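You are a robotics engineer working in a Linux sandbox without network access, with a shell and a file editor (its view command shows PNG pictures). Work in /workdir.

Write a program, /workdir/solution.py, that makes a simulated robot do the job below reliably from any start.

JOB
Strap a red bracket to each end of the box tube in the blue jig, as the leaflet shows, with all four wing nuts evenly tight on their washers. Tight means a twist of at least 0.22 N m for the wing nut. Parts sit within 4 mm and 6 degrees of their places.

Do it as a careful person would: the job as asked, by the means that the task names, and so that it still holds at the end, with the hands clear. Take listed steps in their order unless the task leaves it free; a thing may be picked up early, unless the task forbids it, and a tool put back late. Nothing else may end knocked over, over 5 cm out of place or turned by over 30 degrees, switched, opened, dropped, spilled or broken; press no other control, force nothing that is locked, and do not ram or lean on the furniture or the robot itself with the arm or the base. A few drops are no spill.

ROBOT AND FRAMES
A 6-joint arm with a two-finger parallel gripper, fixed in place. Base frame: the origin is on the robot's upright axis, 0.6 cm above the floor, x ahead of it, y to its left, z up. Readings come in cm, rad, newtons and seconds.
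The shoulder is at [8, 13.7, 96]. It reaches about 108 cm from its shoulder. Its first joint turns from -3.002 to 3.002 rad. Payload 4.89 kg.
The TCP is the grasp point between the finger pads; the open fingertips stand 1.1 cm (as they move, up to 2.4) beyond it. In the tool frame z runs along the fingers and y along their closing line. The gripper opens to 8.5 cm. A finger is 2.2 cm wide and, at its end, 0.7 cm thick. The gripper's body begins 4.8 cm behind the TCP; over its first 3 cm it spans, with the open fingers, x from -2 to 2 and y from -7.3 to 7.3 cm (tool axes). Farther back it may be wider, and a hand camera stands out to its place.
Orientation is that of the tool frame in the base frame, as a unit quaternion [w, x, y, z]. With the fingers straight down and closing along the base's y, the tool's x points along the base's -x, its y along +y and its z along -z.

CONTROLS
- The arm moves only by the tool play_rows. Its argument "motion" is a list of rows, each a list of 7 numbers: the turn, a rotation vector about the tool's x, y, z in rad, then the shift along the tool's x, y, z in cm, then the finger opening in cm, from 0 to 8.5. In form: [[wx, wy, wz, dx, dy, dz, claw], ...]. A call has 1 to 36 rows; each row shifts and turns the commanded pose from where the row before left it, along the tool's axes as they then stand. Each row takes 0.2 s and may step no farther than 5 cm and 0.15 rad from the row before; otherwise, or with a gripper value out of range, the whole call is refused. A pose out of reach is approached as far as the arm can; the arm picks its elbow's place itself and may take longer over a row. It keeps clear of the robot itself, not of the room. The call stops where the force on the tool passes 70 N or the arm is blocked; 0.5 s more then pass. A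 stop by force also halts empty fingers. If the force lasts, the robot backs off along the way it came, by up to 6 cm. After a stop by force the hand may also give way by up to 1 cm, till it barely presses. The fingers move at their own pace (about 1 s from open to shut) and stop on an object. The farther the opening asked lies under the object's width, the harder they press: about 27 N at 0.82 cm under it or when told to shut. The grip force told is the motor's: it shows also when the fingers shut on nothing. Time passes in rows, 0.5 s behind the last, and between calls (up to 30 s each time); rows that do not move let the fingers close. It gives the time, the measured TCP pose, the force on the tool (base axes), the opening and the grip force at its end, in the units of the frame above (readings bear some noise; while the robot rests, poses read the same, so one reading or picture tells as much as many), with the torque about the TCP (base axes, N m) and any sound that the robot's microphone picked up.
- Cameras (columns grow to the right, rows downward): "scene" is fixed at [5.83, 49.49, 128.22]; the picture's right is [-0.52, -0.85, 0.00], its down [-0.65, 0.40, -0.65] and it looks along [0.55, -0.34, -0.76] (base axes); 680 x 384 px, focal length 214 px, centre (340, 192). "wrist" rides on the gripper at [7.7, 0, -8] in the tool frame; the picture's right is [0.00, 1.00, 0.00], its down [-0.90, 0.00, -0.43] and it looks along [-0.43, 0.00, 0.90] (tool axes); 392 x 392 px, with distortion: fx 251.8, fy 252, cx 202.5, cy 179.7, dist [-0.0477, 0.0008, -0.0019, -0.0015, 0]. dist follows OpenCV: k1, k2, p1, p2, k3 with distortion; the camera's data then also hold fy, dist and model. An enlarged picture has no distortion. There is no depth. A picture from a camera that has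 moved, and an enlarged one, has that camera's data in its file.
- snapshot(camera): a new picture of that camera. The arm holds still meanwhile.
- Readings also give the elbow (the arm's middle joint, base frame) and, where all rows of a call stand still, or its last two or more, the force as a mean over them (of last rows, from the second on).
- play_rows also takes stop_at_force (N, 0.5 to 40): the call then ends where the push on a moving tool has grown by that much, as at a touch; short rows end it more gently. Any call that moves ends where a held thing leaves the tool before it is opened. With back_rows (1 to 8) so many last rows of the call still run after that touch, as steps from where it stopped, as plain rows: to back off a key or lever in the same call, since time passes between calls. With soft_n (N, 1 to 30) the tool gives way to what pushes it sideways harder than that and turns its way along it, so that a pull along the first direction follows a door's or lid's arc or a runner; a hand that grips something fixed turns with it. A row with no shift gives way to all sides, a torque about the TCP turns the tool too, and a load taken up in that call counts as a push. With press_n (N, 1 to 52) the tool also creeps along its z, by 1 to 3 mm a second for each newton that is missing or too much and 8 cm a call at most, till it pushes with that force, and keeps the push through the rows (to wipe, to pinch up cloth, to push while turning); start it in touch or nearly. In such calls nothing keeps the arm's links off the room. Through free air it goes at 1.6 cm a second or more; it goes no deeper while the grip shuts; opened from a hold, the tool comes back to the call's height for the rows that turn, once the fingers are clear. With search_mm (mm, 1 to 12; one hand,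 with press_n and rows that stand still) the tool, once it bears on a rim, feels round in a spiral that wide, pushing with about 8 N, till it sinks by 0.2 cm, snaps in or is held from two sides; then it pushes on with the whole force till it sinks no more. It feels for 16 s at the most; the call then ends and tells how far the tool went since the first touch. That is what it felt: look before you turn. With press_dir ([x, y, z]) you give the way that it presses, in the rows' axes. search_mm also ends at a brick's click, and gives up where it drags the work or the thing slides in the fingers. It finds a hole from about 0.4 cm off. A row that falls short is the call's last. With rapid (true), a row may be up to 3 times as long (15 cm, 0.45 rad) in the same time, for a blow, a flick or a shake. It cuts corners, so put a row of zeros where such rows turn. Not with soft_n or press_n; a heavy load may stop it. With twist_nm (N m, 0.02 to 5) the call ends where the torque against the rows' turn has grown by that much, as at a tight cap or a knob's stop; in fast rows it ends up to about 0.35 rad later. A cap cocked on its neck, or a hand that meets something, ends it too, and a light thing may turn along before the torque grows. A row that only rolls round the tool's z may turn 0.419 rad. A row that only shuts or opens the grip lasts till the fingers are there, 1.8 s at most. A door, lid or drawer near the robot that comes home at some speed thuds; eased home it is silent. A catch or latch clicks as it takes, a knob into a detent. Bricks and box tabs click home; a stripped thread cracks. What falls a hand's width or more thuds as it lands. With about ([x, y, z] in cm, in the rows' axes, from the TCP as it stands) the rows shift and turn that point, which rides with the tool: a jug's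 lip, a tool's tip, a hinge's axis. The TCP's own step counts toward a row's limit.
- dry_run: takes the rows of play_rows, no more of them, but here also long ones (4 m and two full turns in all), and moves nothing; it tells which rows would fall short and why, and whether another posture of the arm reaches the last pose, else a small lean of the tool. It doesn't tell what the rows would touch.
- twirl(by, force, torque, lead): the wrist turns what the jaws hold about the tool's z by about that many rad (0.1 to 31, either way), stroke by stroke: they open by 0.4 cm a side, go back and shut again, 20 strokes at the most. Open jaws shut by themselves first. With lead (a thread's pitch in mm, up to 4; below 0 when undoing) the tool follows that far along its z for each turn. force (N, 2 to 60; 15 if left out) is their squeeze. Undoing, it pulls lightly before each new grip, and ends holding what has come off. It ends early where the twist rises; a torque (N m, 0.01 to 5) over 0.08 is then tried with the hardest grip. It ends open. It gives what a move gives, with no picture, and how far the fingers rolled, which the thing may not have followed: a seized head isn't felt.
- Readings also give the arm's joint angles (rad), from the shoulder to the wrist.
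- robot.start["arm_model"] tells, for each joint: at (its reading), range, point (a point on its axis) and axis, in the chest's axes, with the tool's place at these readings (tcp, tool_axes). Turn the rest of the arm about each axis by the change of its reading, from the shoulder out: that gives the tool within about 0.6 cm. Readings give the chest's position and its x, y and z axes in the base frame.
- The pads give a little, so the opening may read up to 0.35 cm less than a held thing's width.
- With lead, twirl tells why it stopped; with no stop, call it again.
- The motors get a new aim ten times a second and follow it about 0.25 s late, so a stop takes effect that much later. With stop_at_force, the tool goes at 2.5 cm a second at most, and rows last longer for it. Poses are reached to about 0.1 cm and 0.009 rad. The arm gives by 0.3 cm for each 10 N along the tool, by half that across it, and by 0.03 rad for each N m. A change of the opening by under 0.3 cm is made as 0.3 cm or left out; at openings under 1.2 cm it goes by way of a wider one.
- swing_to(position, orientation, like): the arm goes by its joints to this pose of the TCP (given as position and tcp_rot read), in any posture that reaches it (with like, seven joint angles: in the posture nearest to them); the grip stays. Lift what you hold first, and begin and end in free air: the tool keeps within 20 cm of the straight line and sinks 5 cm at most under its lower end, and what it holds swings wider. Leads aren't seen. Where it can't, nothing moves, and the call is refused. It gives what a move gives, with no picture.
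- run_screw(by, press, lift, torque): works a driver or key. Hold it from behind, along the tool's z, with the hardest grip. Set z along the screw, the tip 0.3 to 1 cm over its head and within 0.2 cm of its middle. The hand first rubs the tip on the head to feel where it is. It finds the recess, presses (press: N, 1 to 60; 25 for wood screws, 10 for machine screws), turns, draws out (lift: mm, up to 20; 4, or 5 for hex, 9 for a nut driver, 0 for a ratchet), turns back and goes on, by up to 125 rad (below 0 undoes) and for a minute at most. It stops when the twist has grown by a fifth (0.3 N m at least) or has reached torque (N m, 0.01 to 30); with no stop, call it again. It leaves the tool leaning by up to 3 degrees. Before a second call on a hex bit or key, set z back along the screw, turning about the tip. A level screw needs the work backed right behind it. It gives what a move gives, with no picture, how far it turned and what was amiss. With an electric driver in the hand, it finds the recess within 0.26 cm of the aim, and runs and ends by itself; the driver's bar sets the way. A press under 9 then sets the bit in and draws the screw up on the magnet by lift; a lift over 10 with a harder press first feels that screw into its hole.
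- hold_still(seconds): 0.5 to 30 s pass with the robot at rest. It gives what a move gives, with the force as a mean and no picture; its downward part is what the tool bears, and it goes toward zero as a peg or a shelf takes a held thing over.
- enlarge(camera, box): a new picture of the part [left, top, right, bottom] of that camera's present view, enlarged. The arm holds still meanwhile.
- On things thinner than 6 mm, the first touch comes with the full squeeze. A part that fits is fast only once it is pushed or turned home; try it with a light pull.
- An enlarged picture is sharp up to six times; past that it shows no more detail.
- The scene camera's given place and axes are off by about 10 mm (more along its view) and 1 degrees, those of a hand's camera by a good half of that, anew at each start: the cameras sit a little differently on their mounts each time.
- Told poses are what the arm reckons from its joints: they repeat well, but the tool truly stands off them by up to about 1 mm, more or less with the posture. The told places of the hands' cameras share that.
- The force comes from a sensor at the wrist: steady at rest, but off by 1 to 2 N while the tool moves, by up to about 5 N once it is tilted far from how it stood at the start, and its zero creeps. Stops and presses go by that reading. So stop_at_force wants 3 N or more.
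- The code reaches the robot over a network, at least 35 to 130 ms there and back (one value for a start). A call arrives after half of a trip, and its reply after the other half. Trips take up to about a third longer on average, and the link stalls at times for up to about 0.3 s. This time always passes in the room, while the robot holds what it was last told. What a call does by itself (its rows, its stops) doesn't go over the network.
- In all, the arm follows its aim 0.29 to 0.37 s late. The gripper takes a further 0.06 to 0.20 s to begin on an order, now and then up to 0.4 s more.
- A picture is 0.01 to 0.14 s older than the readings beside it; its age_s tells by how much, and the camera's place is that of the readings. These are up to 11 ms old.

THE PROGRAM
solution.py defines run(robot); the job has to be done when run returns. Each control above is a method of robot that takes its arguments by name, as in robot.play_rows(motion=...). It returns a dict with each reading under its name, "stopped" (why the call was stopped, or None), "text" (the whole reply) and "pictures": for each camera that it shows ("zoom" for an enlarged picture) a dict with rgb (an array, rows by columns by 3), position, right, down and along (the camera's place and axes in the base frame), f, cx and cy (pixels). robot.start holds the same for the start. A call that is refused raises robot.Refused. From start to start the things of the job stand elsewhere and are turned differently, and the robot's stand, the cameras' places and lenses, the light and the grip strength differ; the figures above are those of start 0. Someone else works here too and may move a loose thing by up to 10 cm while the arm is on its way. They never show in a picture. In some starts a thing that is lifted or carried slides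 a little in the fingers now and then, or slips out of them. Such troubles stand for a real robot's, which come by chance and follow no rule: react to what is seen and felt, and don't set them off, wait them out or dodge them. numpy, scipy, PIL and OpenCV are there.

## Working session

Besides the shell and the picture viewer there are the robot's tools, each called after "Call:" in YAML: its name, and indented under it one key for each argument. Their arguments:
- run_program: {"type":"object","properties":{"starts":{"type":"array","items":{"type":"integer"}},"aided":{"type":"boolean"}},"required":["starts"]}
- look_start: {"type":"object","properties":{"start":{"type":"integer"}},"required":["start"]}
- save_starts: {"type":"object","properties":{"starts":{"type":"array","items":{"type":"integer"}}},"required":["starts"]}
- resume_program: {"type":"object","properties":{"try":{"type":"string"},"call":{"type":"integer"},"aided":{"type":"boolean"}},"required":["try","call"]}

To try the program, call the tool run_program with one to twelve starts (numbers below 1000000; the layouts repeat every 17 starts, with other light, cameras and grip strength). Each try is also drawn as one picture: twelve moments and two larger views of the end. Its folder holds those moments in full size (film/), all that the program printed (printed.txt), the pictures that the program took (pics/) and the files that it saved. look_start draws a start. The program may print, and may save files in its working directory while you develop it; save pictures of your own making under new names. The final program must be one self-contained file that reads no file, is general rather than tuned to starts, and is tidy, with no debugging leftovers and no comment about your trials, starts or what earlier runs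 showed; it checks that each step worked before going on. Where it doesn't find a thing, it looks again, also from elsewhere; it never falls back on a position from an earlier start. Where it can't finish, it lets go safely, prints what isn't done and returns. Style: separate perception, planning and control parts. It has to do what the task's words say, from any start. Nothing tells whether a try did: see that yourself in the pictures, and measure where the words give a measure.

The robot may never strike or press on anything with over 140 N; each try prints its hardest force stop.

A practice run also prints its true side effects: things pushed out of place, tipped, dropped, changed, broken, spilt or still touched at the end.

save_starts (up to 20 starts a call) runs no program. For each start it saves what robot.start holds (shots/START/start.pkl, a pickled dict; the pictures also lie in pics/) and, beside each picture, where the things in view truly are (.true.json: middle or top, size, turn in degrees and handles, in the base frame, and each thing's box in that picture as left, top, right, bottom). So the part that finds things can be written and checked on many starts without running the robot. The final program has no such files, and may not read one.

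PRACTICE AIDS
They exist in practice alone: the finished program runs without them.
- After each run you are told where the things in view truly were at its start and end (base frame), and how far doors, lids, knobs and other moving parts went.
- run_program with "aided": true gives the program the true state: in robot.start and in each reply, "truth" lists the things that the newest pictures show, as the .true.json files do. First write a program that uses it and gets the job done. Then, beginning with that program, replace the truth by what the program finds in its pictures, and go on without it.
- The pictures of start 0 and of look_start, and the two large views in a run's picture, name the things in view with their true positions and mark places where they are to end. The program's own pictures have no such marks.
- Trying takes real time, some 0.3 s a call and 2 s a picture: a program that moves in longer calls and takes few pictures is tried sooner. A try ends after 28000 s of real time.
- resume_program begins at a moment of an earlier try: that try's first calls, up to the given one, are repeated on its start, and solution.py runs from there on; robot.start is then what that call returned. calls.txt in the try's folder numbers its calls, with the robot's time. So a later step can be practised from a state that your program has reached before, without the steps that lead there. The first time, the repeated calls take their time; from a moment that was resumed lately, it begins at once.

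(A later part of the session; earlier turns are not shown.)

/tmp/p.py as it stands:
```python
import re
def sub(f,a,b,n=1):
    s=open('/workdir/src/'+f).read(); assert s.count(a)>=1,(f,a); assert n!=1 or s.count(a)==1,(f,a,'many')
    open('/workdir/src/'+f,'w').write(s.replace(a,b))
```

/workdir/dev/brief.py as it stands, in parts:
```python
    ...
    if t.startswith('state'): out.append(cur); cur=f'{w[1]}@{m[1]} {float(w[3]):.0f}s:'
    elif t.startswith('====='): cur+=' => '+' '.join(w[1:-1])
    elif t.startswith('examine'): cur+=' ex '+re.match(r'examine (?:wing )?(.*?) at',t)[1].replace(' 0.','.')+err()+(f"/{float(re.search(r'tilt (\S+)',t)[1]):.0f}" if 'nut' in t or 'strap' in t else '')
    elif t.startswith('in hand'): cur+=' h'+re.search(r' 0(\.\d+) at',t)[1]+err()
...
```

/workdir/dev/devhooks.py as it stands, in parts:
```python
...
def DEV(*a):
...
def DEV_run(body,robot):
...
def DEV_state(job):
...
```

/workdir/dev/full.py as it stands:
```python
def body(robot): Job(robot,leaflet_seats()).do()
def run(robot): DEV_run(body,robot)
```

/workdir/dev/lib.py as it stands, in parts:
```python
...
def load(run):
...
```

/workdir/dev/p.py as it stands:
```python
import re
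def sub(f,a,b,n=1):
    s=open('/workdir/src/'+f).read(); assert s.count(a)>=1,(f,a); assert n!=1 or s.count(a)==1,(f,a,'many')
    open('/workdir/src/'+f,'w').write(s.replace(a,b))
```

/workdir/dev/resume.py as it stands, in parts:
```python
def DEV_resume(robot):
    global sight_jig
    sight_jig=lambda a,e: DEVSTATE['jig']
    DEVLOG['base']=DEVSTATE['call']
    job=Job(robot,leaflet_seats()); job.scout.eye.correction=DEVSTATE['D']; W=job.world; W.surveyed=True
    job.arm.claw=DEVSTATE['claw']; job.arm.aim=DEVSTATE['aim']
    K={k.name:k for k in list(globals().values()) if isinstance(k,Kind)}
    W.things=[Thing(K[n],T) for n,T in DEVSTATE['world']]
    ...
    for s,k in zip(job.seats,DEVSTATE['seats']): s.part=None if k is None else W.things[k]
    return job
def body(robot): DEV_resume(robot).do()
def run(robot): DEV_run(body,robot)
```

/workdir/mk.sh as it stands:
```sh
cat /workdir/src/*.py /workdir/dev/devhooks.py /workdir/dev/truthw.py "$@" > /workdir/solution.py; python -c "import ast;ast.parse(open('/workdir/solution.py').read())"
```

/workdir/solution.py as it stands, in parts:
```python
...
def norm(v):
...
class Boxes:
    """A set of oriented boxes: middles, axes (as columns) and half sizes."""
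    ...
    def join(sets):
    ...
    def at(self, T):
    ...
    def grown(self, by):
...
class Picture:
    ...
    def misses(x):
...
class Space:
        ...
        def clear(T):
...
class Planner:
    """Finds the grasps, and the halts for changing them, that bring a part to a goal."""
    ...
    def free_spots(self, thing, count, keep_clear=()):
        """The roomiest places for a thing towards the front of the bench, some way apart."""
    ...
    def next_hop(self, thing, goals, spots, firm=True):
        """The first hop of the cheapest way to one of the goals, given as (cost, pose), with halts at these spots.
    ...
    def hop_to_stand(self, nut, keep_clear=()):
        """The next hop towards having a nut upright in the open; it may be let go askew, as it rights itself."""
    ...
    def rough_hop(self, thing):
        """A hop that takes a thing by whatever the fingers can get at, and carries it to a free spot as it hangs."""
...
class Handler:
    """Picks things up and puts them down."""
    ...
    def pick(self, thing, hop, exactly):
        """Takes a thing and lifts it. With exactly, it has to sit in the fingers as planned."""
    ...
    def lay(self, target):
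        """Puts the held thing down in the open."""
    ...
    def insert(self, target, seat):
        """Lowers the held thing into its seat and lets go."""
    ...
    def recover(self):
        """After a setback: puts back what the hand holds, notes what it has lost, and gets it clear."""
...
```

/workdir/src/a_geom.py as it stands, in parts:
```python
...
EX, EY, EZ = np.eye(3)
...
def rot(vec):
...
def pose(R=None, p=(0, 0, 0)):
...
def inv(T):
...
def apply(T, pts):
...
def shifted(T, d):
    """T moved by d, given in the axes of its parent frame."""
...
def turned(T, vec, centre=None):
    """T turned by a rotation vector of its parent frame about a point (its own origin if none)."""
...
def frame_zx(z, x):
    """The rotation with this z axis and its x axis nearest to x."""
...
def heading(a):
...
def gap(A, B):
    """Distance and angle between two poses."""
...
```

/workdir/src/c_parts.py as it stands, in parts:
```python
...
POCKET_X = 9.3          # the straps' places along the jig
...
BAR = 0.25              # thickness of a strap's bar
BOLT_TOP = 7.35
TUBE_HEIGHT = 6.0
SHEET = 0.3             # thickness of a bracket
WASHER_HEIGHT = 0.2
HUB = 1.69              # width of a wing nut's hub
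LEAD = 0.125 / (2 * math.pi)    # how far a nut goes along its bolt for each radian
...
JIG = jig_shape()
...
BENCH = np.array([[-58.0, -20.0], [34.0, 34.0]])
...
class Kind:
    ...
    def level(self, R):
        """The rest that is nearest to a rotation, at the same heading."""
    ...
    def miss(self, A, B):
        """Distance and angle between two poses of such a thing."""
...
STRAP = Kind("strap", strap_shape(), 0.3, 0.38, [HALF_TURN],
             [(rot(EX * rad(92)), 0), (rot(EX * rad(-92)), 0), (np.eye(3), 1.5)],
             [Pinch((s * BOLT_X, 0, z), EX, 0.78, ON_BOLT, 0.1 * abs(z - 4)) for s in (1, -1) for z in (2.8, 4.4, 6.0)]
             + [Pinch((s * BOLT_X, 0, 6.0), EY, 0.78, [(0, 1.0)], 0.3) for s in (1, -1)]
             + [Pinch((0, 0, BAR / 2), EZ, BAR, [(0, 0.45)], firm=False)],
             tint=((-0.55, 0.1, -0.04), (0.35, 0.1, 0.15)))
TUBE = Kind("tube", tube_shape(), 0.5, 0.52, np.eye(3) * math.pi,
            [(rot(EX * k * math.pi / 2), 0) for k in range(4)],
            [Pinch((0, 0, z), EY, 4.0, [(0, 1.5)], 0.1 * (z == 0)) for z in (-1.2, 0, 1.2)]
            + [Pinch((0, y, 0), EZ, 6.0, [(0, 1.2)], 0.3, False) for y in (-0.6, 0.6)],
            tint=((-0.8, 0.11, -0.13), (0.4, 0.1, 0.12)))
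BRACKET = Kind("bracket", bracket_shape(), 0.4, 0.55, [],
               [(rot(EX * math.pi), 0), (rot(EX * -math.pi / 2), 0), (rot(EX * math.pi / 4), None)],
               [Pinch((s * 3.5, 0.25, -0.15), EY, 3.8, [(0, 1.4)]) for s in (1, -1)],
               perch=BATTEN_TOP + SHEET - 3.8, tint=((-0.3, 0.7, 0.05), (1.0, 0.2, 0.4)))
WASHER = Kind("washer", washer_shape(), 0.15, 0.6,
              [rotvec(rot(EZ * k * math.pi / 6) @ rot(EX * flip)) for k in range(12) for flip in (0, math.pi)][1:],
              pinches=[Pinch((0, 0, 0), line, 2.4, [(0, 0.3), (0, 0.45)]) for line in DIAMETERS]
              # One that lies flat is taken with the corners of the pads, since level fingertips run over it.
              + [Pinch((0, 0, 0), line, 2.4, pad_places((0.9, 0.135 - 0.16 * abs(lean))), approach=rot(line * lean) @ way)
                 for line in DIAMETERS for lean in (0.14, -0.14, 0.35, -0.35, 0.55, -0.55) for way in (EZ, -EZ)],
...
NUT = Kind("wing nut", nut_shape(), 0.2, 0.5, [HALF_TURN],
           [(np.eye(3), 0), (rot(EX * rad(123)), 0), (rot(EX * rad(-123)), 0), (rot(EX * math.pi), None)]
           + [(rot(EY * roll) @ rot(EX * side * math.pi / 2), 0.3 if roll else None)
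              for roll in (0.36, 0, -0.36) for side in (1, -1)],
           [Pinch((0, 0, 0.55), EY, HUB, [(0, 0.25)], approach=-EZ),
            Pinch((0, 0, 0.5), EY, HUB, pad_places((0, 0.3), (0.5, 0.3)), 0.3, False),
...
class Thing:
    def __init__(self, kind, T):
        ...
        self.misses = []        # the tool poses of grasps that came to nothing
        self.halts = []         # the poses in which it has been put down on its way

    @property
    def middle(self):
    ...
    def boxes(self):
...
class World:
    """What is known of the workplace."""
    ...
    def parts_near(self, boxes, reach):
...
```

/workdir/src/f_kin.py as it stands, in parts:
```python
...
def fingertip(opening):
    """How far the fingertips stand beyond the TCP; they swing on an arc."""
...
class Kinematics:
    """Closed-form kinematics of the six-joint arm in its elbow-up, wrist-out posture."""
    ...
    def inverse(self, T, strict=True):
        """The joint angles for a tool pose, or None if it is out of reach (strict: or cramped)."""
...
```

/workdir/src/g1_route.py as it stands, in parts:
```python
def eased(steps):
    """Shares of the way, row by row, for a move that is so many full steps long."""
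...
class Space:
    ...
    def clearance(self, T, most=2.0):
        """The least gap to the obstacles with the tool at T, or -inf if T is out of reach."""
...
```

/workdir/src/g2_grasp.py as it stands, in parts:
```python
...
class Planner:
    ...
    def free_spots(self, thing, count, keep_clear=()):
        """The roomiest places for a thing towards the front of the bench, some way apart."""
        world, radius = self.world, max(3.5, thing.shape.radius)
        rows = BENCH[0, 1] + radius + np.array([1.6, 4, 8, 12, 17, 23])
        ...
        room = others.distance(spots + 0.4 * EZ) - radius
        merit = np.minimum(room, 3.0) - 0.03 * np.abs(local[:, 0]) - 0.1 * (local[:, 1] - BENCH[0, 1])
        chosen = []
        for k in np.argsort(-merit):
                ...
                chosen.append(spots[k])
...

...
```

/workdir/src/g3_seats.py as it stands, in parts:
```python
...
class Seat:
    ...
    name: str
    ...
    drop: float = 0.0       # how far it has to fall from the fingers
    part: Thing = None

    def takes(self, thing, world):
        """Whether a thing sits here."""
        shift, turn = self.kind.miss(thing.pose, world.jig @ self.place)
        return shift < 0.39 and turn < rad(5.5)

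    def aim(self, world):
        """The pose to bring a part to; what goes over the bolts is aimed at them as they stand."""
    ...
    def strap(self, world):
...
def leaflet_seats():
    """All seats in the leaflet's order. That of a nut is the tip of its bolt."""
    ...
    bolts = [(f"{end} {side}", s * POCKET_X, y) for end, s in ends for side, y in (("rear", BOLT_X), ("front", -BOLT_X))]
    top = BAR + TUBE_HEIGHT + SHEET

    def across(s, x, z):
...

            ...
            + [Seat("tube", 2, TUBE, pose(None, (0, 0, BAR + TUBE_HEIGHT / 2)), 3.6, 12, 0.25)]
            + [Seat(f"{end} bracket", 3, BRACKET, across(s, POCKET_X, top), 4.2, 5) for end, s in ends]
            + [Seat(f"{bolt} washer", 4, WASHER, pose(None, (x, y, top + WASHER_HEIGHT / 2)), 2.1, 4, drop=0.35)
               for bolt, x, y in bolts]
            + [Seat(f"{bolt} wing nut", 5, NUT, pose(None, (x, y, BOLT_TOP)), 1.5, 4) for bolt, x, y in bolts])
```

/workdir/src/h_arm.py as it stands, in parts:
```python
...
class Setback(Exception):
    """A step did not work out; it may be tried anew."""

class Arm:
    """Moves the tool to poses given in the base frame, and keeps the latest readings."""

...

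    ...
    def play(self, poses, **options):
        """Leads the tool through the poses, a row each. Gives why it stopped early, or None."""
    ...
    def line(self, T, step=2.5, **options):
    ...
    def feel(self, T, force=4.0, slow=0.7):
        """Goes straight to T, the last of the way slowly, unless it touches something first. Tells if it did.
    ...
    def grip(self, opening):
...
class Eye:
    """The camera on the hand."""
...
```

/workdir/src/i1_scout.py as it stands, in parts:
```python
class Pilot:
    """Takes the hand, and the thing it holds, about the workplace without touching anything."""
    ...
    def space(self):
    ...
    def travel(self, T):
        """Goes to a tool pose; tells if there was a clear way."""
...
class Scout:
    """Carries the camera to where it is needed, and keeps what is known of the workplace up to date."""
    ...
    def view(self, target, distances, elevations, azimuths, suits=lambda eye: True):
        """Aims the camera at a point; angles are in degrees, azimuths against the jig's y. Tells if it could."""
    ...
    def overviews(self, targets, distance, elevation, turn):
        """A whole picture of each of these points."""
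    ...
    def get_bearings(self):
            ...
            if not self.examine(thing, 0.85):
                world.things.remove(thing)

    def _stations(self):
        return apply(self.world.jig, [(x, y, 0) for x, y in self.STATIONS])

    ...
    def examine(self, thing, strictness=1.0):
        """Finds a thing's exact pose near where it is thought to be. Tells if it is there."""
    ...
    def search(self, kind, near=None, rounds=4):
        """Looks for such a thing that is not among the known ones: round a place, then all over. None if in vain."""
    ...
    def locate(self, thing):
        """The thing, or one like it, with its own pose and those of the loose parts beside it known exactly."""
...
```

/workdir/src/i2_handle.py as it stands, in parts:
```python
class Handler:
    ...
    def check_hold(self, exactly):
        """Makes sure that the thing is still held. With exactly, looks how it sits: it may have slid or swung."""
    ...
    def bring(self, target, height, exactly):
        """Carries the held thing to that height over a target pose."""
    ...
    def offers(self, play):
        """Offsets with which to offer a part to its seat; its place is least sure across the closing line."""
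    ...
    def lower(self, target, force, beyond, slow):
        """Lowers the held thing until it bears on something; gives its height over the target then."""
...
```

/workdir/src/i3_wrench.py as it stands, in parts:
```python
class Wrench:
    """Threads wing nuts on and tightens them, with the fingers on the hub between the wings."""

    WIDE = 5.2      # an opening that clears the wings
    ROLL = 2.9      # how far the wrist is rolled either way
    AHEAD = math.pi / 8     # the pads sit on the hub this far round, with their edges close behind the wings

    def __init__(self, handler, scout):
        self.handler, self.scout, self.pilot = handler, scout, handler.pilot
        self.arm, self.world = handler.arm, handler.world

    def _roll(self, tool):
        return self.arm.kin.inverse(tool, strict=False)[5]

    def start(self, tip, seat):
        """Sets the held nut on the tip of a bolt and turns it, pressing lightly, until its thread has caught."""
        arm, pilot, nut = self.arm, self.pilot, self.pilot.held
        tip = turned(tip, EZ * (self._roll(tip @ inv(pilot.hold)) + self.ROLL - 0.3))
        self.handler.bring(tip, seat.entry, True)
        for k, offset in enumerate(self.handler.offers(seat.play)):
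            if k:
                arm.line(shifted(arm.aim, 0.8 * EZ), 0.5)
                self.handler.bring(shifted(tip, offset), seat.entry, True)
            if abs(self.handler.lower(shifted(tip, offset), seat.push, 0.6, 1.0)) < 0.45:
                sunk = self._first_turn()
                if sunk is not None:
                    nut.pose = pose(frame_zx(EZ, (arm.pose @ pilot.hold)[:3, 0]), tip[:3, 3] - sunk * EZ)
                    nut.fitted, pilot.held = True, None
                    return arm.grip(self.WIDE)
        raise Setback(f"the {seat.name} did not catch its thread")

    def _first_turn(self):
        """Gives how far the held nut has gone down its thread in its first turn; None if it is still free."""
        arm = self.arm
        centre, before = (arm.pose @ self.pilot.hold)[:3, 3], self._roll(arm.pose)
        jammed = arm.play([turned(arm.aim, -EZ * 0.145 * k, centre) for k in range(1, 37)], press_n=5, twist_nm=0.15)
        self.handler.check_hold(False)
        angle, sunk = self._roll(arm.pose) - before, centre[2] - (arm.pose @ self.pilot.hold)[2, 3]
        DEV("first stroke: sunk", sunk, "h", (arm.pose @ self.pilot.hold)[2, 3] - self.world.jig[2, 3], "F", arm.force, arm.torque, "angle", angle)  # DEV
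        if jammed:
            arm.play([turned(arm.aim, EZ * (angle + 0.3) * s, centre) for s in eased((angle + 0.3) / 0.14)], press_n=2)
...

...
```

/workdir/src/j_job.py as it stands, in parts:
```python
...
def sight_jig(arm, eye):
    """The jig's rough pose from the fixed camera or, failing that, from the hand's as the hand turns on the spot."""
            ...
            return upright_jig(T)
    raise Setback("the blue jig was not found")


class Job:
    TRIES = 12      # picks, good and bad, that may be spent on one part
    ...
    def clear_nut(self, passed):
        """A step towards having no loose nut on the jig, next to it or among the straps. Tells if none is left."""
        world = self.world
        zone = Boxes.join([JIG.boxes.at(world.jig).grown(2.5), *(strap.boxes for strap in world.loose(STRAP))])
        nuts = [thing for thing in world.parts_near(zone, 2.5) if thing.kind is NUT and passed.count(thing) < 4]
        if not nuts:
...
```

```bash
cd /workdir && cat src/f_kin.py | sed -n 1,75p
```

```text
# ======================================================================
# Planning: the arm's kinematics and the room it takes up
# ======================================================================

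def fingertip(opening):
    """How far the fingertips stand beyond the TCP; they swing on an arc."""
    return math.sqrt(5.7 ** 2 - (opening / 2 - 0.55) ** 2) - 3.27


def finger_boxes(opening, sweep=None):
    """The two fingers in the tool frame; with sweep, all the room they take on the way to that opening."""
    other = opening if sweep is None else sweep
    y0, y1, z = min(opening, other) / 2, max(opening, other) / 2, max(fingertip(opening), fingertip(other))
    return Boxes.around(mirrored(block((-1.1, 1.1), (y0, y1 + 0.75), (z - 3.8, z)), "y")
                        + mirrored(block((-0.9, 0.9), (y1 + 0.7, y1 + 1.25), (z - 3.8, z - 0.6)), "y"))


def knuckle_boxes(opening):
    y, z = opening / 2, fingertip(opening)
    return Boxes.around(mirrored(block((-1.5, 1.5), (y, y + 3.2), (z - 6.0, z - 3.8)), "y")
                        + mirrored(block((-2, 2), (0.6 * y, max(6.3, y + 3.1)), (-10.5, z - 5.6)), "y")
                        + [block((-2, 2), (-3, 3), (-10.5, -4.8))])


HAND_BODY = Boxes.join([
    Boxes.around([block((-3.8, 3.8), (-3.8, 3.8), (-19, -8.6)), block((-5.7, -3), (-1.5, 1.5), (-12.3, -7.7)),
                  block((3, 8), (-0.8, 0.8), (-12.5, -9))]),
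    Boxes.around([block((-1.7, 1.7), (-2.2, 2.2), (-3.0, 0.5))]).at(pose(rot(EY * -0.443), (7.7, 0, -7.9)))])


def hand_boxes(opening, sweep=None):
    return Boxes.join([finger_boxes(opening, sweep), knuckle_boxes(opening).grown(0.15), HAND_BODY.grown(0.4)])


class Kinematics:
    """Closed-form kinematics of the six-joint arm in its elbow-up, wrist-out posture."""

    JOINTS = [0, 1, 3, 4, 5, 6]
    # Balls (middle, radius) that enclose the hand with room to spare.
    BALLS = np.array([(0, 0, -20, 6.3), (0, 0, -13, 7), (0, 4, -6, 6), (0, -4, -6, 6), (0, 0, 0, 8), (8, 0, -9, 6)])

    def __init__(self, start):
        model = start["arm_model"]
        point = np.array(model["point"])[self.JOINTS]
        sideways = heading(model["at"][0] + math.pi / 2)
        self.base = point[0] + start["chest position"]
        self.limits = np.array(model["range"])[self.JOINTS] + (0.06, -0.06)
        self.limits[2, 0], self.limits[4] = 0.25, (0.3, 2.8)
        self.upper = norm(np.cross(point[2] - point[1], sideways))
        self.fore = norm(np.cross(point[3] - point[2], sideways))
        self.offset = (point[4] - point[0]) @ sideways
        along = np.array(model["tool_axes"])[:, 2]
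        self.link = norm(np.cross(model["tcp"] - point[4], along))
        self.hand = (model["tcp"] - point[4]) @ along
        self.bodies = [Boxes.around(pieces).grown(0.8) for pieces in (
            [block((-4, 4), (-4.5, 5), (0, self.fore + 4))],
            [block((-4, 4), (-5, self.offset + 4), (-4, 4)),
             block((-5.8, self.link), (self.offset - 4, self.offset + 4), (-4, 4))],
            [block((-3.9, 3.9), (-3.9, 3.9), (-self.hand - 5.8, -19))])]

    def _frames(self, q):
        """Frames at the elbow, the wrist's first joint and the tool."""
        turn = rot(EZ * q[0])
        elbow = pose(turn @ rot(EY * (q[1] + q[2])), self.base + turn @ rot(EY * q[1]) @ EZ * self.upper)
        wrist = pose(turn @ rot(EY * (q[1] + q[2] - q[3])), apply(elbow, EZ * self.fore))
        R = wrist[:3, :3] @ rot(EX * (math.pi / 2 - q[4])) @ np.diag([-1.0, 1, -1]) @ rot(EZ * q[5])
        return elbow, wrist, pose(R, apply(wrist, (self.link, self.offset, 0)) + R[:, 2] * self.hand)

    def forward(self, q):
        return self._frames(q)[2]

    def inverse(self, T, strict=True):
        """The joint angles for a tool pose, or None if it is out of reach (strict: or cramped)."""
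        z = T[:3, 2]
        centre = T[:3, 3] - self.hand * z - self.base
```

```bash
cd /workdir && cat > dev/t_reach.py <<'E'
exec(open('/workdir/dev/lib.py').read())
for s in range(17):
    f=[g for k in ('009','010','011') for g in glob.glob(f'/workdir/runs/{k}_start{s}/log.pkl')][0]; L=pickle.load(open(f,'rb'))
    J=[e for e in L['events'] if e['name']=='cal'][0]['J']; kin=Kinematics(pickle.load(open(f'/workdir/shots/{s}/start.pkl','rb')))
    def ok(x,y,h): return any(kin.inverse(J@pose(frame_zx(-EZ,heading(a)),(x,y,h))) is not None for a in (0,2,4))
    b=apply(inv(J),kin.base)
    print(s,b.round(0),'max y at x=-40..30:',[max([y for y in range(-20,34) if ok(x,y,10)],default=None) for x in range(-40,31,10)])
E
python dev/t_reach.py
```

```text
0 [  2. -79.  22.] max y at x=-40..30: [1, 5, 8, 10, 11, 11, 9, 7]
1 [ -3. -64.  21.] max y at x=-40..30: [19, 22, 25, 26, 27, 26, 24, 20]
2 [ -5. -74.  21.] max y at x=-40..30: [10, 13, 16, 17, 17, 15, 13, 10]
3 [-10. -70.  20.] max y at x=-40..30: [15, 18, 20, 20, 20, 18, 15, 11]
4 [ -6. -79.  21.] max y at x=-40..30: [5, 8, 10, 11, 11, 10, 7, 4]
5 [ -6. -67.  22.] max y at x=-40..30: [17, 20, 22, 23, 23, 22, 19, 16]
6 [ -4. -62.  21.] max y at x=-40..30: [21, 25, 27, 28, 28, 27, 25, 22]
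7 [  0. -63.  22.] max y at x=-40..30: [18, 22, 25, 27, 28, 27, 26, 23]
8 [  7. -76.  22.] max y at x=-40..30: [2, 7, 11, 13, 14, 15, 14, 12]
9 [  7. -77.  22.] max y at x=-40..30: [1, 6, 10, 12, 13, 14, 13, 11]
10 [ -6. -71.  22.] max y at x=-40..30: [13, 16, 18, 19, 19, 18, 15, 12]
11 [-22. -62.  22.] max y at x=-40..30: [27, 29, 29, 28, 26, 23, 18, 12]
12 [  3. -71.  22.] max y at x=-40..30: [9, 14, 17, 19, 20, 19, 18, 15]
13 [ -4. -66.  21.] max y at x=-40..30: [17, 20, 23, 24, 24, 23, 21, 18]
14 [ -9. -77.  21.] max y at x=-40..30: [8, 11, 13, 14, 13, 12, 9, 5]
15 [  2. -65.  20.] max y at x=-40..30: [15, 19, 23, 24, 25, 25, 24, 21]
16 [  4. -72.  21.] max y at x=-40..30: [8, 12, 16, 18, 19, 19, 18, 15]
```

```bash
cd /workdir && python - <<'E'
exec(open('/workdir/dev/p.py').read())
sub('g2_grasp.py','''        """The roomiest places for a thing towards the front of the bench, some way apart."""
''','''        """The roomiest places for a thing, some way apart, towards the bench's front; for what may roll, not at its edge."""
''')
sub('g2_grasp.py','''        merit = np.minimum(room, 3.0) - 0.03 * np.abs(local[:, 0]) - 0.1 * (local[:, 1] - BENCH[0, 1])
''','''        inward = local[:, 1] - BENCH[0, 1]
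        merit = np.minimum(room, 3.0) - 0.03 * np.abs(local[:, 0]) - (0.1 * inward if radius > 3.5 else 0.2 * np.abs(inward - 13))
''')
open('/workdir/src/i3_wrench.py','w').write('''class Wrench:
    """Threads wing nuts on and tightens them, with the fingers on the hub between the wings."""

    WIDE = 5.2              # an opening that clears the wings
    ROLL = 2.9              # how far the wrist is rolled either way
    AHEAD = math.pi / 8     # the pads sit this far round the hub, with their edges close behind the wings
    WIND_UP = 0.17          # rad that the grip yields for each N m
    TIGHT = (0.36, 0.65)    # the twists (N m) between which all nuts are to end

    def __init__(self, handler):
        self.handler, self.pilot, self.arm, self.world = handler, handler.pilot, handler.arm, handler.world

    def _roll(self, tool):
        return self.arm.kin.inverse(tool, strict=False)[5]

    def slack(self, nut):
        """The turn that a nut has left to go down to its washer, by the count of its turns."""
        return (nut.pose[2, 3] - self.world.jig[2, 3] - BRACKET_TOP - WASHER_HEIGHT) / LEAD

    def start(self, tip, seat):
        """Sets the held nut on the tip of a bolt and turns it, pressing lightly, until its thread has caught."""
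        arm, pilot, nut = self.arm, self.pilot, self.pilot.held
        tip = turned(tip, EZ * (self._roll(tip @ inv(pilot.hold)) + self.ROLL - 0.3))
        for offset in self.handler.offers(seat.play):
            self.handler.bring(shifted(tip, offset), seat.entry, True)
            if abs(self.handler.lower(shifted(tip, offset), seat.push, 0.5, 1.0)) < 0.4:
                sunk = self._first_turn()
                if sunk is not None:
                    nut.pose = pose(frame_zx(EZ, (arm.pose @ pilot.hold)[:3, 0]), tip[:3, 3] - sunk * EZ)
                    pilot.held = None
                    return arm.grip(self.WIDE)
            arm.line(shifted(arm.aim, 0.8 * EZ), 0.5)
        raise Setback(f"the {seat.name} did not catch its thread")

    def _first_turn(self):
        """Gives how far the held nut has gone down its thread in its first turn; None if it is still free.

        Where the sinking leaves a doubt, a pull tells. It has to be light, as the work lies loose in the jig.
        """
        arm = self.arm
        centre, before = (arm.pose @ self.pilot.hold)[:3, 3], self._roll(arm.pose)
        jammed = arm.play([turned(arm.aim, -EZ * 0.145 * k, centre) for k in range(1, 37)], press_n=5, twist_nm=0.2)
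        self.handler.check_hold(False)
        angle, sunk = self._roll(arm.pose) - before, centre[2] - (arm.pose @ self.pilot.hold)[2, 3]
        DEV("first stroke: sunk", sunk, "h", (arm.pose @ self.pilot.hold)[2, 3] - self.world.jig[2, 3], "F", arm.force, arm.torque, "angle", angle)  # DEV
        if jammed:
            arm.play([turned(arm.aim, EZ * (angle + 0.3) * s, centre) for s in eased((angle + 0.3) / 0.14)], press_n=2)
        elif sunk > 0.7 * LEAD * angle:
            return LEAD * angle
        seated = arm.pose
        arm.line(seated)
        if not arm.feel(shifted(seated, 0.6 * EZ), 3.0):
            return None
        arm.line(seated)
        return 0.0 if jammed else max(sunk, 0.0)

    def _grasp(self, nut):
        """Shuts the fingers on a nut's hub, with the wrist rolled back as far as the wings allow.

        Gives what the sensor read for the twist while the fingers were still open.
        """
        arm = self.arm
        place = nut.pose[:3, 3] + EZ * (0.42 + fingertip(HUB))
        tool = min((pose(frame_zx(-EZ, s * nut.pose[:3, 0]) @ rot(EZ * self.AHEAD), place) for s in (1, -1)),
                   key=lambda T: (self._roll(T) + self.ROLL) % (2 * math.pi))
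        if arm.claw != self.WIDE:
            arm.grip(self.WIDE)
        if gap(arm.pose, tool)[0] < 1:
            back = self._roll(arm.aim) - self._roll(tool)
            arm.play([tool @ pose(rot(EZ * back * (1 - s))) for s in eased(abs(back) / 0.4)] + [tool])
        else:
            self.leave()
            if not self.pilot.travel(shifted(tool, 3 * EZ)) or arm.feel(tool, 6.0, 0.0):
                raise Setback("the fingers did not get round a wing nut")
        zero = arm.torque[2]
        arm.grip(0)
        DEV("hub", arm.opening, "F", arm.force, arm.torque, "off", (inv(tool) @ arm.pose)[:3, 3], "roll", self._roll(arm.pose))  # DEV
        if abs(arm.opening - HUB) > 0.25:
            arm.grip(self.WIDE)
            raise Setback("a wing nut is not on its bolt as it should be")
        return zero

    def _turn(self, nut, angle, step, **options):
        """Turns the nut in the fingers clockwise, and keeps count."""
        arm = self.arm
        before, count = self._roll(arm.pose), math.ceil(abs(angle) / step)
        arm.play([arm.aim @ pose(rot(EZ * angle * k / count)) for k in (*range(1, count + 1), count, count)], **options)
        done = self._roll(arm.pose) - before
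        self._count(nut, done)
        DEV("turned", done, "slack", self.slack(nut), "F", arm.force, arm.torque, arm.opening)  # DEV

    @staticmethod
    def _count(nut, angle):
        nut.pose = shifted(turned(nut.pose, -EZ * angle), -EZ * LEAD * angle)

    def run_down(self, nut):
        """Runs a nut down until it is just short of its washer, or gets stiff."""
        stiff = False
        while self.slack(nut) > 1.6 and not stiff:
            self._grasp(nut)
            self._turn(nut, min(self.slack(nut) - 0.9, self.ROLL - self._roll(self.arm.aim)), 0.3, twist_nm=0.2)
            stiff = bool(self.arm.stopped)
            self.arm.grip(self.WIDE)

    def tighten(self, nut):
        """Gives a nut its next share of the tightening, in small steps, or eases it if it is too tight.

        Tells if it proved to be as tight as it should be.
        """
        arm, (least, most) = self.arm, self.TIGHT
        zero, before = self._grasp(nut), self.slack(nut)
        share = float(np.clip(before - 0.2, 0.7, 1.4))
        for _ in range(8):
            left = share - before + self.slack(nut)
            self._turn(nut, min(left, float(np.clip(0.8 * (least + 0.1 - nut.twist), 0.08, 0.36))), 0.06)
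            nut.twist = arm.torque[2] - zero
            if nut.twist > least or share - before + self.slack(nut) < 0.05:
                break
        proved = least < nut.twist < most
        DEV("TIGHT", apply(inv(self.world.jig), nut.pose[:3, 3])[:2].round(), nut.twist, "slack", self.slack(nut) + self.WIND_UP * nut.twist)  # DEV
        if nut.twist > most:
            self._turn(nut, max(-0.45, -self.ROLL - 0.1 - self._roll(arm.aim)), 0.06)
            nut.twist = least
        self._count(nut, -self.WIND_UP * (arm.torque[2] - zero))
        arm.grip(self.WIDE)
        return proved

    def leave(self):
        """Lifts the open fingers off whatever nut they are round."""
        if self.pilot.space().clearance(self.arm.aim) < 1:
            self.arm.line(shifted(self.arm.aim, 3.5 * EZ), 1.5)


''')
sub('c_parts.py','''WASHER_HEIGHT = 0.2
''','''BRACKET_TOP = BAR + TUBE_HEIGHT + SHEET
WASHER_HEIGHT = 0.2
''')
sub('c_parts.py','''BOLT_TOP = 7.35
''','''BOLT_TOP = 7.35
THREAD_TOP = 7.25       # where a nut rests on the bolt's chamfer
''')
sub('c_parts.py','''        self.halts = []         # the poses in which it has been put down on its way
''','''        self.halts = []         # the poses in which it has been put down on its way
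        self.twist = 0.0        # for a nut: the torque with which it last resisted
''')
sub('g3_seats.py','''    top = BAR + TUBE_HEIGHT + SHEET
''','')
sub('g3_seats.py','across(s, POCKET_X, top)','across(s, POCKET_X, BRACKET_TOP)')
sub('g3_seats.py','(x, y, top + WASHER_HEIGHT / 2)','(x, y, BRACKET_TOP + WASHER_HEIGHT / 2)')
sub('g3_seats.py','pose(None, (x, y, BOLT_TOP)), 1.5, 4)','pose(None, (x, y, THREAD_TOP)), 1.6, 4)')
E
cat src/e3_search.py
```

```text
def best_views(pictures, points, screens, count, least):
    """The pictures that show these points best, from different sides; each shows at least that share of them."""
    merits, centre = [], points.mean(0)
    for picture in pictures:
        inside = points[picture.holds(picture.project(points))]
        shown = np.sum(Boxes.join([picture.hand, screens]).entry(picture.eye, inside) > 0.99) / len(points)
        steep = unit(picture.eye - centre)[2]
        merits.append((shown >= least) * (shown * steep) ** 2 * min(picture.pixels_per_cm(centre), 16) ** 0.5)
    merits, chosen = np.array(merits), []
    while len(chosen) < count and merits.max(initial=0) > 0:
        best = merits.argmax()
        chosen.append(pictures[best])
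        merits *= [0.5 if angle_between(p.eye - centre, chosen[-1].eye - centre) < 0.25 else 1 for p in pictures]
        merits[best] = 0
    return chosen


def guess(kind, pictures, rotations, centre, radius, world, but=(), most=4):
    """Rough (score, pose) pairs for such a thing lying, or kept on its board, in a square round a point."""
    over = np.append(centre[:2], world.bench + (8 if kind.shape.radius < 3 else 2))
    floors = {round(world.floor(point, *but), 1) for point in square(over, radius, 7)}
    levels = [(floor, rotations) for floor in (floors if kind.pinches else [world.bench])]
    if kind.perch:
        levels.append((world.bench + kind.perch, kind.lying([np.eye(3)])))
    found = [entry for floor, turns in levels
             for entry in sweep(pictures, kind, turns, np.append(centre[:2], floor), radius, world, but, most)]
    return sorted(found, key=lambda entry: -entry[0])


def best_fit(kind, poses, pictures, world, but=()):
    """The best (pose, score) that fitting gives from some rough poses."""
    screens = world.obstacles(*but)[1:]
    fits = [fit(kind.shape, T, pictures, (2 * kind.cell, *NEAR), FREE, screens) for T in poses]
    return max((found for found in fits if world.has_room(kind, found[0], *but)), key=lambda found: found[1], default=(None, 0.0))


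def at_rest(thing, T, score, pictures, world):
    """The (pose, score) in which a thing lies exactly on what is under it, if that suits as well as the given one."""
    kind, shape = thing.kind, thing.shape
    middle = apply(T, shape.middle)
    for floor in (world.floor(middle + 0.1 * EZ, thing), world.bench + (kind.perch or 0)):
        level = shape.resting(kind.level(T[:3, :3]), middle, floor)
        if np.abs(apply(level, shape.corners) - apply(T, shape.corners)).max() < 0.28:
            found = fit(shape, level, pictures, NEAR[2:], FLAT, world.obstacles(thing)[1:])
            DEV("at rest", score, found[1], "dz", apply(level, shape.middle)[2] - middle[2], "turn", gap(level, T)[1])  # DEV
            if found[1] > 0.8 * score:
                return found[0], max(score, found[1])
    return T, score


def recognise(thing, pictures, world):
    """The best (pose, score) for a thing in some close pictures of the place where it is thought to be."""
    kind = thing.kind
    turns = np.arange(6 if kind is NUT else 1) * math.pi / 6
    best = best_fit(kind, [thing.pose @ pose(rot(EZ * turn)) for turn in turns], pictures, world, [thing])
    for rotations in (kind.lying, kind.tumbled) if kind.pinches else [lambda: [thing.pose[:3, :3]]]:
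        if best[1] < kind.sure + 0.12 * (kind is NUT) and not thing.fitted:
            guesses = guess(kind, pictures, rotations(), thing.middle, 1 + 0.25 * kind.shape.radius, world, [thing], 10)
            best = max(best, best_fit(kind, [T for _, T in guesses[:12]], pictures, world, [thing]), key=lambda found: found[1])
            DEV("recognise", kind.name, rotations.__name__, best[1])  # DEV
    return best if best[0] is None else at_rest(thing, *best, pictures, world)


def fit_in_hand(thing, picture, pinch):
    """The (pose, score) of a held thing, which may have slid or swung about the pinch; the less, the likelier."""
    def merit(found):
        shift, turn = gap(pinch, found[0] @ inv(thing.pose) @ pinch)
        return found[1] - 0.14 * shift - 0.3 * turn

    swings = [pinch[:3, 1] * turn for turn in (0.08, 0.2, 0.4)] + [thing.pose[:3, 2] * turn for turn in (0.06, 0.12)]
    starts = ([thing.pose] + [turned(thing.pose, s * swing, pinch[:3, 3]) for swing in swings for s in (1, -1)]
              + [shifted(thing.pose, far * pinch[:3, [2, 0, 1]] @ heading(k * math.pi / 3)) for far in (0.4, 0.8) for k in range(6)])
    slack = (0.04, 0.1, 0.04, 0.15, 0.03, 0.1)
    return max((fit(thing.shape, T, [picture], NEAR, slack, about=pinch) for T in starts), key=merit)


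def scan(kind, pictures, world, tile=9.0):
    """Where on the bench the pictures show such a thing that is not yet known, as (merit, score, pose)."""
    screens, guesses, found = world.obstacles()[1:], [], []
    for centre in square(world.jig[:3, 3], 8 * tile, 9):
        points = square(centre + 0.5 * EZ, tile)
        points = points[world.on_bench(points, 1.0)]
        views = best_views(pictures, points, screens, 3, 0.15) if len(points) else []
        guesses += guess(kind, views, kind.lying(), centre, tile, world) if views else []
    for rough, T in sorted(guesses, key=lambda entry: -entry[0]):
        if len(found) < 14 and world.on_bench(apply(T, kind.shape.middle), 1.0) and world.has_room(kind, T):
            views = best_views(pictures, apply(T, kind.shape.points[::9]), screens, 4, 0.35)
            T, score = best_fit(kind, [T], views, world)
            found.append((score + 0.7 * rough, score, T))
    return [entry for entry in found if entry[1] > 0]


def find_clutter(pictures, world, cell=0.25):
    """Spots on the bench with edges that no known thing explains, as (strength, place)."""
    X, Y = np.meshgrid(*(np.arange(low, high, cell) for low, high in BENCH.T))
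    spots = apply(world.jig, np.stack([X, Y, np.full_like(X, 0.5)], -1))
    total, views = np.zeros((2, *X.shape))
    solid = world.obstacles()[1:]
    raised = solid[(solid.half[:, 2] > 0.65) | (solid.half[:, :2].min(1) < 4)]
    for picture in pictures:
        scale = picture.pixels_per_cm(picture.on_level(picture.size / 2, world.bench))
        bare = 1 - picture.covered(Boxes.join([picture.hand, raised]).grown(0.15)).astype(np.float32)
        picture.trace(bare, world.drawn(), 0, int(3 + 0.35 * scale))
        power = picture.slopes(0.06 * scale)[..., ::2].sum(2) ** 2
        uv = picture.project(spots)
        weight = picture.holds(uv) * unit(picture.eye - spots)[..., 2] ** 4 * min(scale, 14)
        total += weight * world.on_bench(picture.on_level(uv, world.bench), 0.7) * sample(bare * power / (power + 0.07 ** 4), uv)
        views += weight * (0.4 + 0.6 * sample(bare, uv))
    strength = cv2.GaussianBlur(total, (0, 0), 0.8 / cell) / (cv2.GaussianBlur(views, (0, 0), 0.8 / cell) + 1)
    peaks = (strength == cv2.dilate(strength, np.ones((13, 13)))) & (strength > 0.1)
    return list(zip(strength[peaks], spots[peaks]))


def find_leaflet(pictures, world):
    """The pose of the leaflet, which stands at the bench's back."""
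    shape = LEAFLET.shape
    guesses = [world.jig @ pose(None, (x, BENCH[1, 1] - 13, -PLATE)) for x in range(-20, 21, 5)]
    views = best_views(pictures, apply(guesses[4], shape.points[::9]), Boxes.around([]), 4, 0.1)
    fits = [fit(shape, T, views, (3, 3, 2, 1.5, 1, 0.6, 0.3, 0.2), FLAT) for T in guesses]
    return max(fits, key=lambda found: found[1])[0]


def candidates(kind, pictures, world, thorough):
    """Yields the poses in which the pictures seem to show such a thing that is not yet known, the likeliest first."""
    found = []
    if kind is NUT:
        found = [(2 * strength + 0.2, kind.shape.resting(np.eye(3), place, world.floor(place)))
                 for strength, place in find_clutter(pictures, world) if strength > 0.17]
    if kind is not NUT or thorough:
        found += [(merit, T) for merit, score, T in scan(kind, pictures, world) if score > 0.55 * kind.sure]
    places = []
    for merit, T in sorted(found, key=lambda entry: -entry[0]):
        place = apply(T, kind.shape.middle)
        if all(norm(place - other) > 1.5 for other in places) and (kind is NUT or world.has_room(kind, T)):
            DEV("candidate", kind.name, merit, apply(inv(world.jig), place).round(1))  # DEV
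            places.append(place)
            yield max(T @ kind.twins, key=lambda twin: twin[:3, 0] @ world.jig[:3, 0] + twin[2, 2])
```

```bash
cd /workdir && python - <<'E'
exec(open('/workdir/dev/p.py').read())
sub('g3_seats.py','''        shift, turn = self.kind.miss(thing.pose, world.jig @ self.place)
''','''        if self.kind is NUT:
            offset = apply(inv(world.jig @ self.place), thing.pose[:3, 3])
            return norm(offset[:2]) < 0.6 and -1.0 < offset[2] < 0.25 and thing.pose[2, 2] > 0.99
        shift, turn = self.kind.miss(thing.pose, world.jig @ self.place)
''')
sub('g3_seats.py','''    part: Thing = None
''','''    part: Thing = None
    tries: int = 0          # the picks, good and bad, spent on it
''')
sub('i3_wrench.py','''            self._grasp(nut)
            self._turn(nut, min(self.slack(nut) - 0.9, self.ROLL - self._roll(self.arm.aim)), 0.3, twist_nm=0.2)
''','''            self._grasp(nut)
            press = {"press_n": 4} if nut.pose[2, 3] - self.world.jig[2, 3] > THREAD_TOP - 0.09 else {}
            self._turn(nut, min(self.slack(nut) - 0.9, self.ROLL - self._roll(self.arm.aim)), 0.3, twist_nm=0.2, **press)
''')
sub('i3_wrench.py','''        """Gives a nut its next share of the tightening, in small steps, or eases it if it is too tight.

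        Tells if it proved to be as tight as it should be.
        """
''','''        """Gives a nut its next share of the tightening, in small steps, or eases it if it is too tight."""
''')
sub('i3_wrench.py','''        proved = least < nut.twist < most
''','''        nut.proofs = nut.proofs + 1 if least < nut.twist < most else 0
''')
sub('i3_wrench.py','''        arm.grip(self.WIDE)
        return proved
''','''        arm.grip(self.WIDE)
''')
sub('c_parts.py','''        self.twist = 0.0        # for a nut: the torque with which it last resisted
''','''        self.twist = 0.0        # for a nut: the torque with which it last resisted,
        self.proofs = 0         # and how many times in a row that was as it should be
''')
s=open('/workdir/src/j_job.py').read()
a=s.index('class Job:')
s=s[:a]+'''class Impasse(Exception):
    """The job cannot go on."""


class Job:
    """Takes the leaflet's steps in their order, and checks each of them."""

    TRIES = 16      # how often a step is taken up at most

    def __init__(self, robot, seats):
        self.seats, self.troubles, self.upset = seats, (Setback, robot.Refused), False
        self.arm = Arm(robot)
        eye = Eye(self.arm)
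        self.world = World(sight_jig(self.arm, eye))
        self.pilot, self.planner = Pilot(self.arm, self.world), Planner(self.arm.kin, self.world)
        self.scout, self.handler = Scout(self.pilot, eye), Handler(self.pilot, eye)
        self.wrench = Wrench(self.handler)

    def do(self):
        try:
            self.prepare()
            if not self.persist(self.advance, self.TRIES * len(self.seats)):
                raise Impasse("there were too many setbacks")
            self.persist(self.inspect, 2)
        finally:
            self.persist(self.stand_back, 3)

    def persist(self, step, tries):
        """Repeats a step, clearing up after setbacks, until it tells that it is done. Tells if it came to that."""
        for _ in range(tries):
            try:
                if self.upset:
                    self.handler.recover()
                    self.upset = False
                DEV_state(self)  # DEV
                if step():
                    return True
            except self.troubles as trouble:
                print(f"Setback: {trouble}.")
                DEV("SETBACK", trouble)  # DEV
                self.upset = True
        return False

    def prepare(self):
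        if not self.persist(self.scout.get_bearings, 3):
            raise Impasse("the workplace could not be surveyed")
        passed = []
        self.persist(lambda: self.clear_nut(passed), self.TRIES)

    def clear_nut(self, passed):
        """A step towards having no loose nut on the jig, next to it or among the straps. Tells if none is left."""
        world = self.world
        zone = Boxes.join([JIG.boxes.at(world.jig).grown(2.5), *(strap.boxes for strap in world.loose(STRAP))])
        nuts = [thing for thing in world.parts_near(zone, 2.5) if thing.kind is NUT and passed.count(thing) < 4]
        if not nuts:
            return True
        nut = self.scout.locate(min(nuts, key=passed.count))
        passed.append(nut)
        if nut in world.parts_near(zone, 2.5):
            reserved = [spot for strap in world.loose(STRAP)[:1] for spot in self.planner.free_spots(strap, 1)]
            self.shift(nut, self.planner.hop_to_stand(nut, reserved))
        return False

    def advance(self):
        """Does the next thing that the assembly needs. Tells if it needs nothing more."""
        seat = self.next_seat()
        if seat is None:
            return self.tighten_round()
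        DEV("=====", seat.name, self.arm.reply["time_s"])  # DEV
        seat.tries += 1
        if seat.tries > self.TRIES:
            raise Impasse(f"the {seat.name} could not be put in place")
        self.fill(seat)
        return False

    def next_seat(self):
        """The first seat that lacks its part. Parts that later ones hold in place are not checked again."""
        for stage in sorted({seat.stage for seat in self.seats}, reverse=True):
            if any([self.is_filled(seat) for seat in self.seats if seat.stage == stage]):
                break
        return next((seat for seat in self.seats if seat.part is None), None)

    def is_filled(self, seat):
        """Whether a seat has its part; it is looked at anew if it may have been disturbed."""
        part = seat.part
        if part and not part.exact:
            height = part.pose[2, 3]
            if not (self.scout.examine(part, 0.8) and seat.takes(part, self.world)):
                part.fitted, part.exact, seat.part = False, False, None
            elif part.kind is NUT:
                part.pose[2, 3] = height    # the count of its turns is finer than the pictures
        return seat.part is not None

    def fill(self, seat):
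        """A step towards having a part in this seat."""
        world = self.world
        if seat.kind not in (STRAP, TUBE) and not seat.strap(world).exact:
            self.scout.examine(seat.strap(world), 0.8)
        thing = self.fetch(seat)
        if not seat.takes(thing, world):
            hop = self.plan(thing, seat)
            if hop is None or not hop.last:
                return self.shift(thing, hop)
            self.handler.pick(thing, hop, True)
            if thing.kind is NUT:
                self.wrench.start(hop.target, seat)
            else:
                self.handler.insert(hop.target, seat)
                self.scout.examine(thing)
        if thing.exact and seat.takes(thing, world):
            seat.part, thing.fitted = thing, True
            if thing.kind is NUT:
                self.wrench.run_down(thing)

    def fetch(self, seat):
        """A loose part for a seat, looked at closely: one that is in it already, the one last handled, or the nearest."""
        world = self.world
        loose = world.loose(seat.kind) or [self.scout.search(seat.kind)]
        if loose[0] is None:
            raise Impasse(f"no loose {seat.kind.name} was found")
        return self.scout.locate(min(loose, key=lambda thing: (
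            not seat.takes(thing, world), thing is not self.handler.last, norm(thing.middle - seat.aim(world)[:3, 3]))))

    def plan(self, thing, seat):
        """The next hop of a thing on its way to a seat; None if there is none, or if such hops keep failing."""
        planner, goals = self.planner, seat.goals(self.world)
        if len(thing.misses) % 4 == 3 and thing.kind is not WASHER:
            return None
        if thing.kind is NUT:
            return planner.next_hop(thing, goals, []) or planner.hop_to_stand(thing)
        return (planner.next_hop(thing, goals, planner.free_spots(thing, 3))
                or planner.next_hop(thing, goals, planner.free_spots(thing, 8)))

    def shift(self, thing, hop):
        """Takes a thing to a halt in the open; without a planned hop, by a rough grasp."""
        hop = hop or self.planner.rough_hop(thing)
        if hop is None:
            thing.exact = False
            thing.misses.clear()
            raise Setback(f"there is no way to get hold of the {thing.kind.name}")
        self.handler.pick(thing, hop, False)
        self.handler.lay(hop.target)

    def tighten_round(self):
        """Gives each nut a little more, so that the brackets stay level. Tells if all have twice proved tight."""
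        nuts = [seat.part for seat in self.seats if seat.kind is NUT]
        for pair in (nuts[:1:-1], nuts[:2]):
            if min(nut.proofs for nut in pair) < 2:
                for nut in pair:
                    self.wrench.tighten(nut)
        self.wrench.leave()
        return min(nut.proofs for nut in nuts) >= 2

    def inspect(self):
        """Looks whether the tube and the brackets have kept their places under the tightening."""
        for seat in self.seats:
            if seat.kind in (TUBE, BRACKET) and seat.part:
                seat.part.exact = False
                self.is_filled(seat)
        return True

    def stand_back(self):
        """Puts down what the hand may still hold, and takes it clear of the work."""
        self.handler.recover()
        return self.scout.view(self.world.jig[:3, 3], (36, 44), (70, 55), (0, 40, -40))


def shortcomings(seats):
    """What is left undone, in words."""
    return ([f"the {seat.name} is not in its place" for seat in seats if seat.part is None]
            + [f"the {seat.name} is not tight" for seat in seats if seat.kind is NUT and seat.part and seat.part.proofs < 2])


def run(robot):
    seats = leaflet_seats()
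    try:
        Job(robot, seats).do()
    except (Impasse, Setback, robot.Refused) as trouble:
        print(f"Stopped: {trouble}.")
    finally:
        undone = shortcomings(seats)
        print(f"Not done: {'; '.join(undone)}." if undone else "Both brackets are strapped on, and all four wing nuts are tight.")
'''
open('/workdir/src/j_job.py','w').write(s)
sub('i3_wrench.py','''                    pilot.held = None
''','''                    pilot.held, nut.exact, nut.twist, nut.proofs = None, True, 0.0, 0
''')
sub('i3_wrench.py','''            self.arm.grip(self.WIDE)

    def tighten''','''            self.arm.grip(self.WIDE)
        self.leave()

    def tighten''')
sub('i3_wrench.py','''        zero, before = self._grasp(nut), self.slack(nut)
''','''        if self.slack(nut) < -25:
            raise Impasse("a wing nut turns without getting tight")
        zero, before = self._grasp(nut), self.slack(nut)
''')
sub('j_job.py','''class Impasse(Exception):
    """The job cannot go on."""


''','')
sub('h_arm.py','''class Arm:
''','''class Impasse(Exception):
    """The job cannot go on."""


class Arm:
''')
sub('j_job.py','raise Setback("the blue jig was not found")','raise Impasse("the blue jig was not found")')
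sub('i1_scout.py','''        world = self.world
        for picture in self.overviews([world.jig''','''        world = self.world
        world.things, world.surveyed = [], False
        for picture in self.overviews([world.jig''')
sub('i1_scout.py','''                world.things.remove(thing)

    def _stations''','''                world.things.remove(thing)
        return True

    def _stations''')
open('/workdir/dev/full.py','w').write('''DEV_plain=run
def run(robot): DEV_run(DEV_plain,robot)
''')
s=open('/workdir/dev/resume.py').read()
s=s.replace("    return job\n","    def prep():\n        passed=[]\n        if not any(s.part for s in job.seats): job.persist(lambda: job.clear_nut(passed),16)\n    job.prepare=prep\n    return job\n")
open('/workdir/dev/resume.py','w').write(s)
E
cat > final.sh <<'E'
cat /workdir/src/*.py | grep -v '# DEV$' > /workdir/solution.py; python -c "import ast;ast.parse(open('/workdir/solution.py').read())"; grep -c DEV /workdir/solution.py
E
sh final.sh; python -m pyflakes solution.py 2>&1 | head; sh mk.sh dev/full.py; tail -c 300 src/j_job.py | cat -A | tail -2; head -3 dev/devhooks.py
```

```text
0
python3.13: No module named pyflakes
        undone = shortcomings(seats)$
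        print(f"Not done: {'; '.join(undone)}." if undone else "Both brackets are strapped on, and all four wing nuts are tight.")$
import pickle,time,traceback
DEVLOG={'pics':[],'events':[]}
np.set_printoptions(precision=3,suppress=True,linewidth=170)
```

```bash
cd /workdir && python - <<'E'
exec(open('/workdir/dev/p.py').read())
sub('i3_wrench.py','''            raise Impasse("a wing nut turns without getting tight")
''','''            raise Impasse("a wing nut turns without getting tight")
        self.run_down(nut)
''')
sub('i3_wrench.py','if least < nut.twist < most else 0','if least < nut.twist < most and self.slack(nut) < 5 else 0')
s=open('/workdir/dev/brief.py').read()
s=s.replace("""    elif t.startswith('====='): cur+=' => '+' '.join(w[1:-1])""","""    elif t.startswith('====='): cur+=' '+''.join(x[0].upper() for x in w[1:-2] if x!='wing')+w[-2]
    elif w[0]=='TIGHT': cur+=f' T{float(w[-3]):.2f}@{float(w[-1]):.1f}'""")
s=s.replace("(f\"/{float(re.search(r'tilt (\\S+)',t)[1]):.0f}\" if 'nut' in t or 'strap' in t else '')","(f\"/{float(re.search(r'tilt (\\S+)',t)[1]):.0f}\" if 'nut' in t or 'strap' in t else '')")
s=s.replace("cur+=' ex '+re.match","cur+=' '+re.match")
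open('/workdir/dev/brief.py','w').write(s)
E
sh mk.sh dev/full.py
```

```text
(no output)
```

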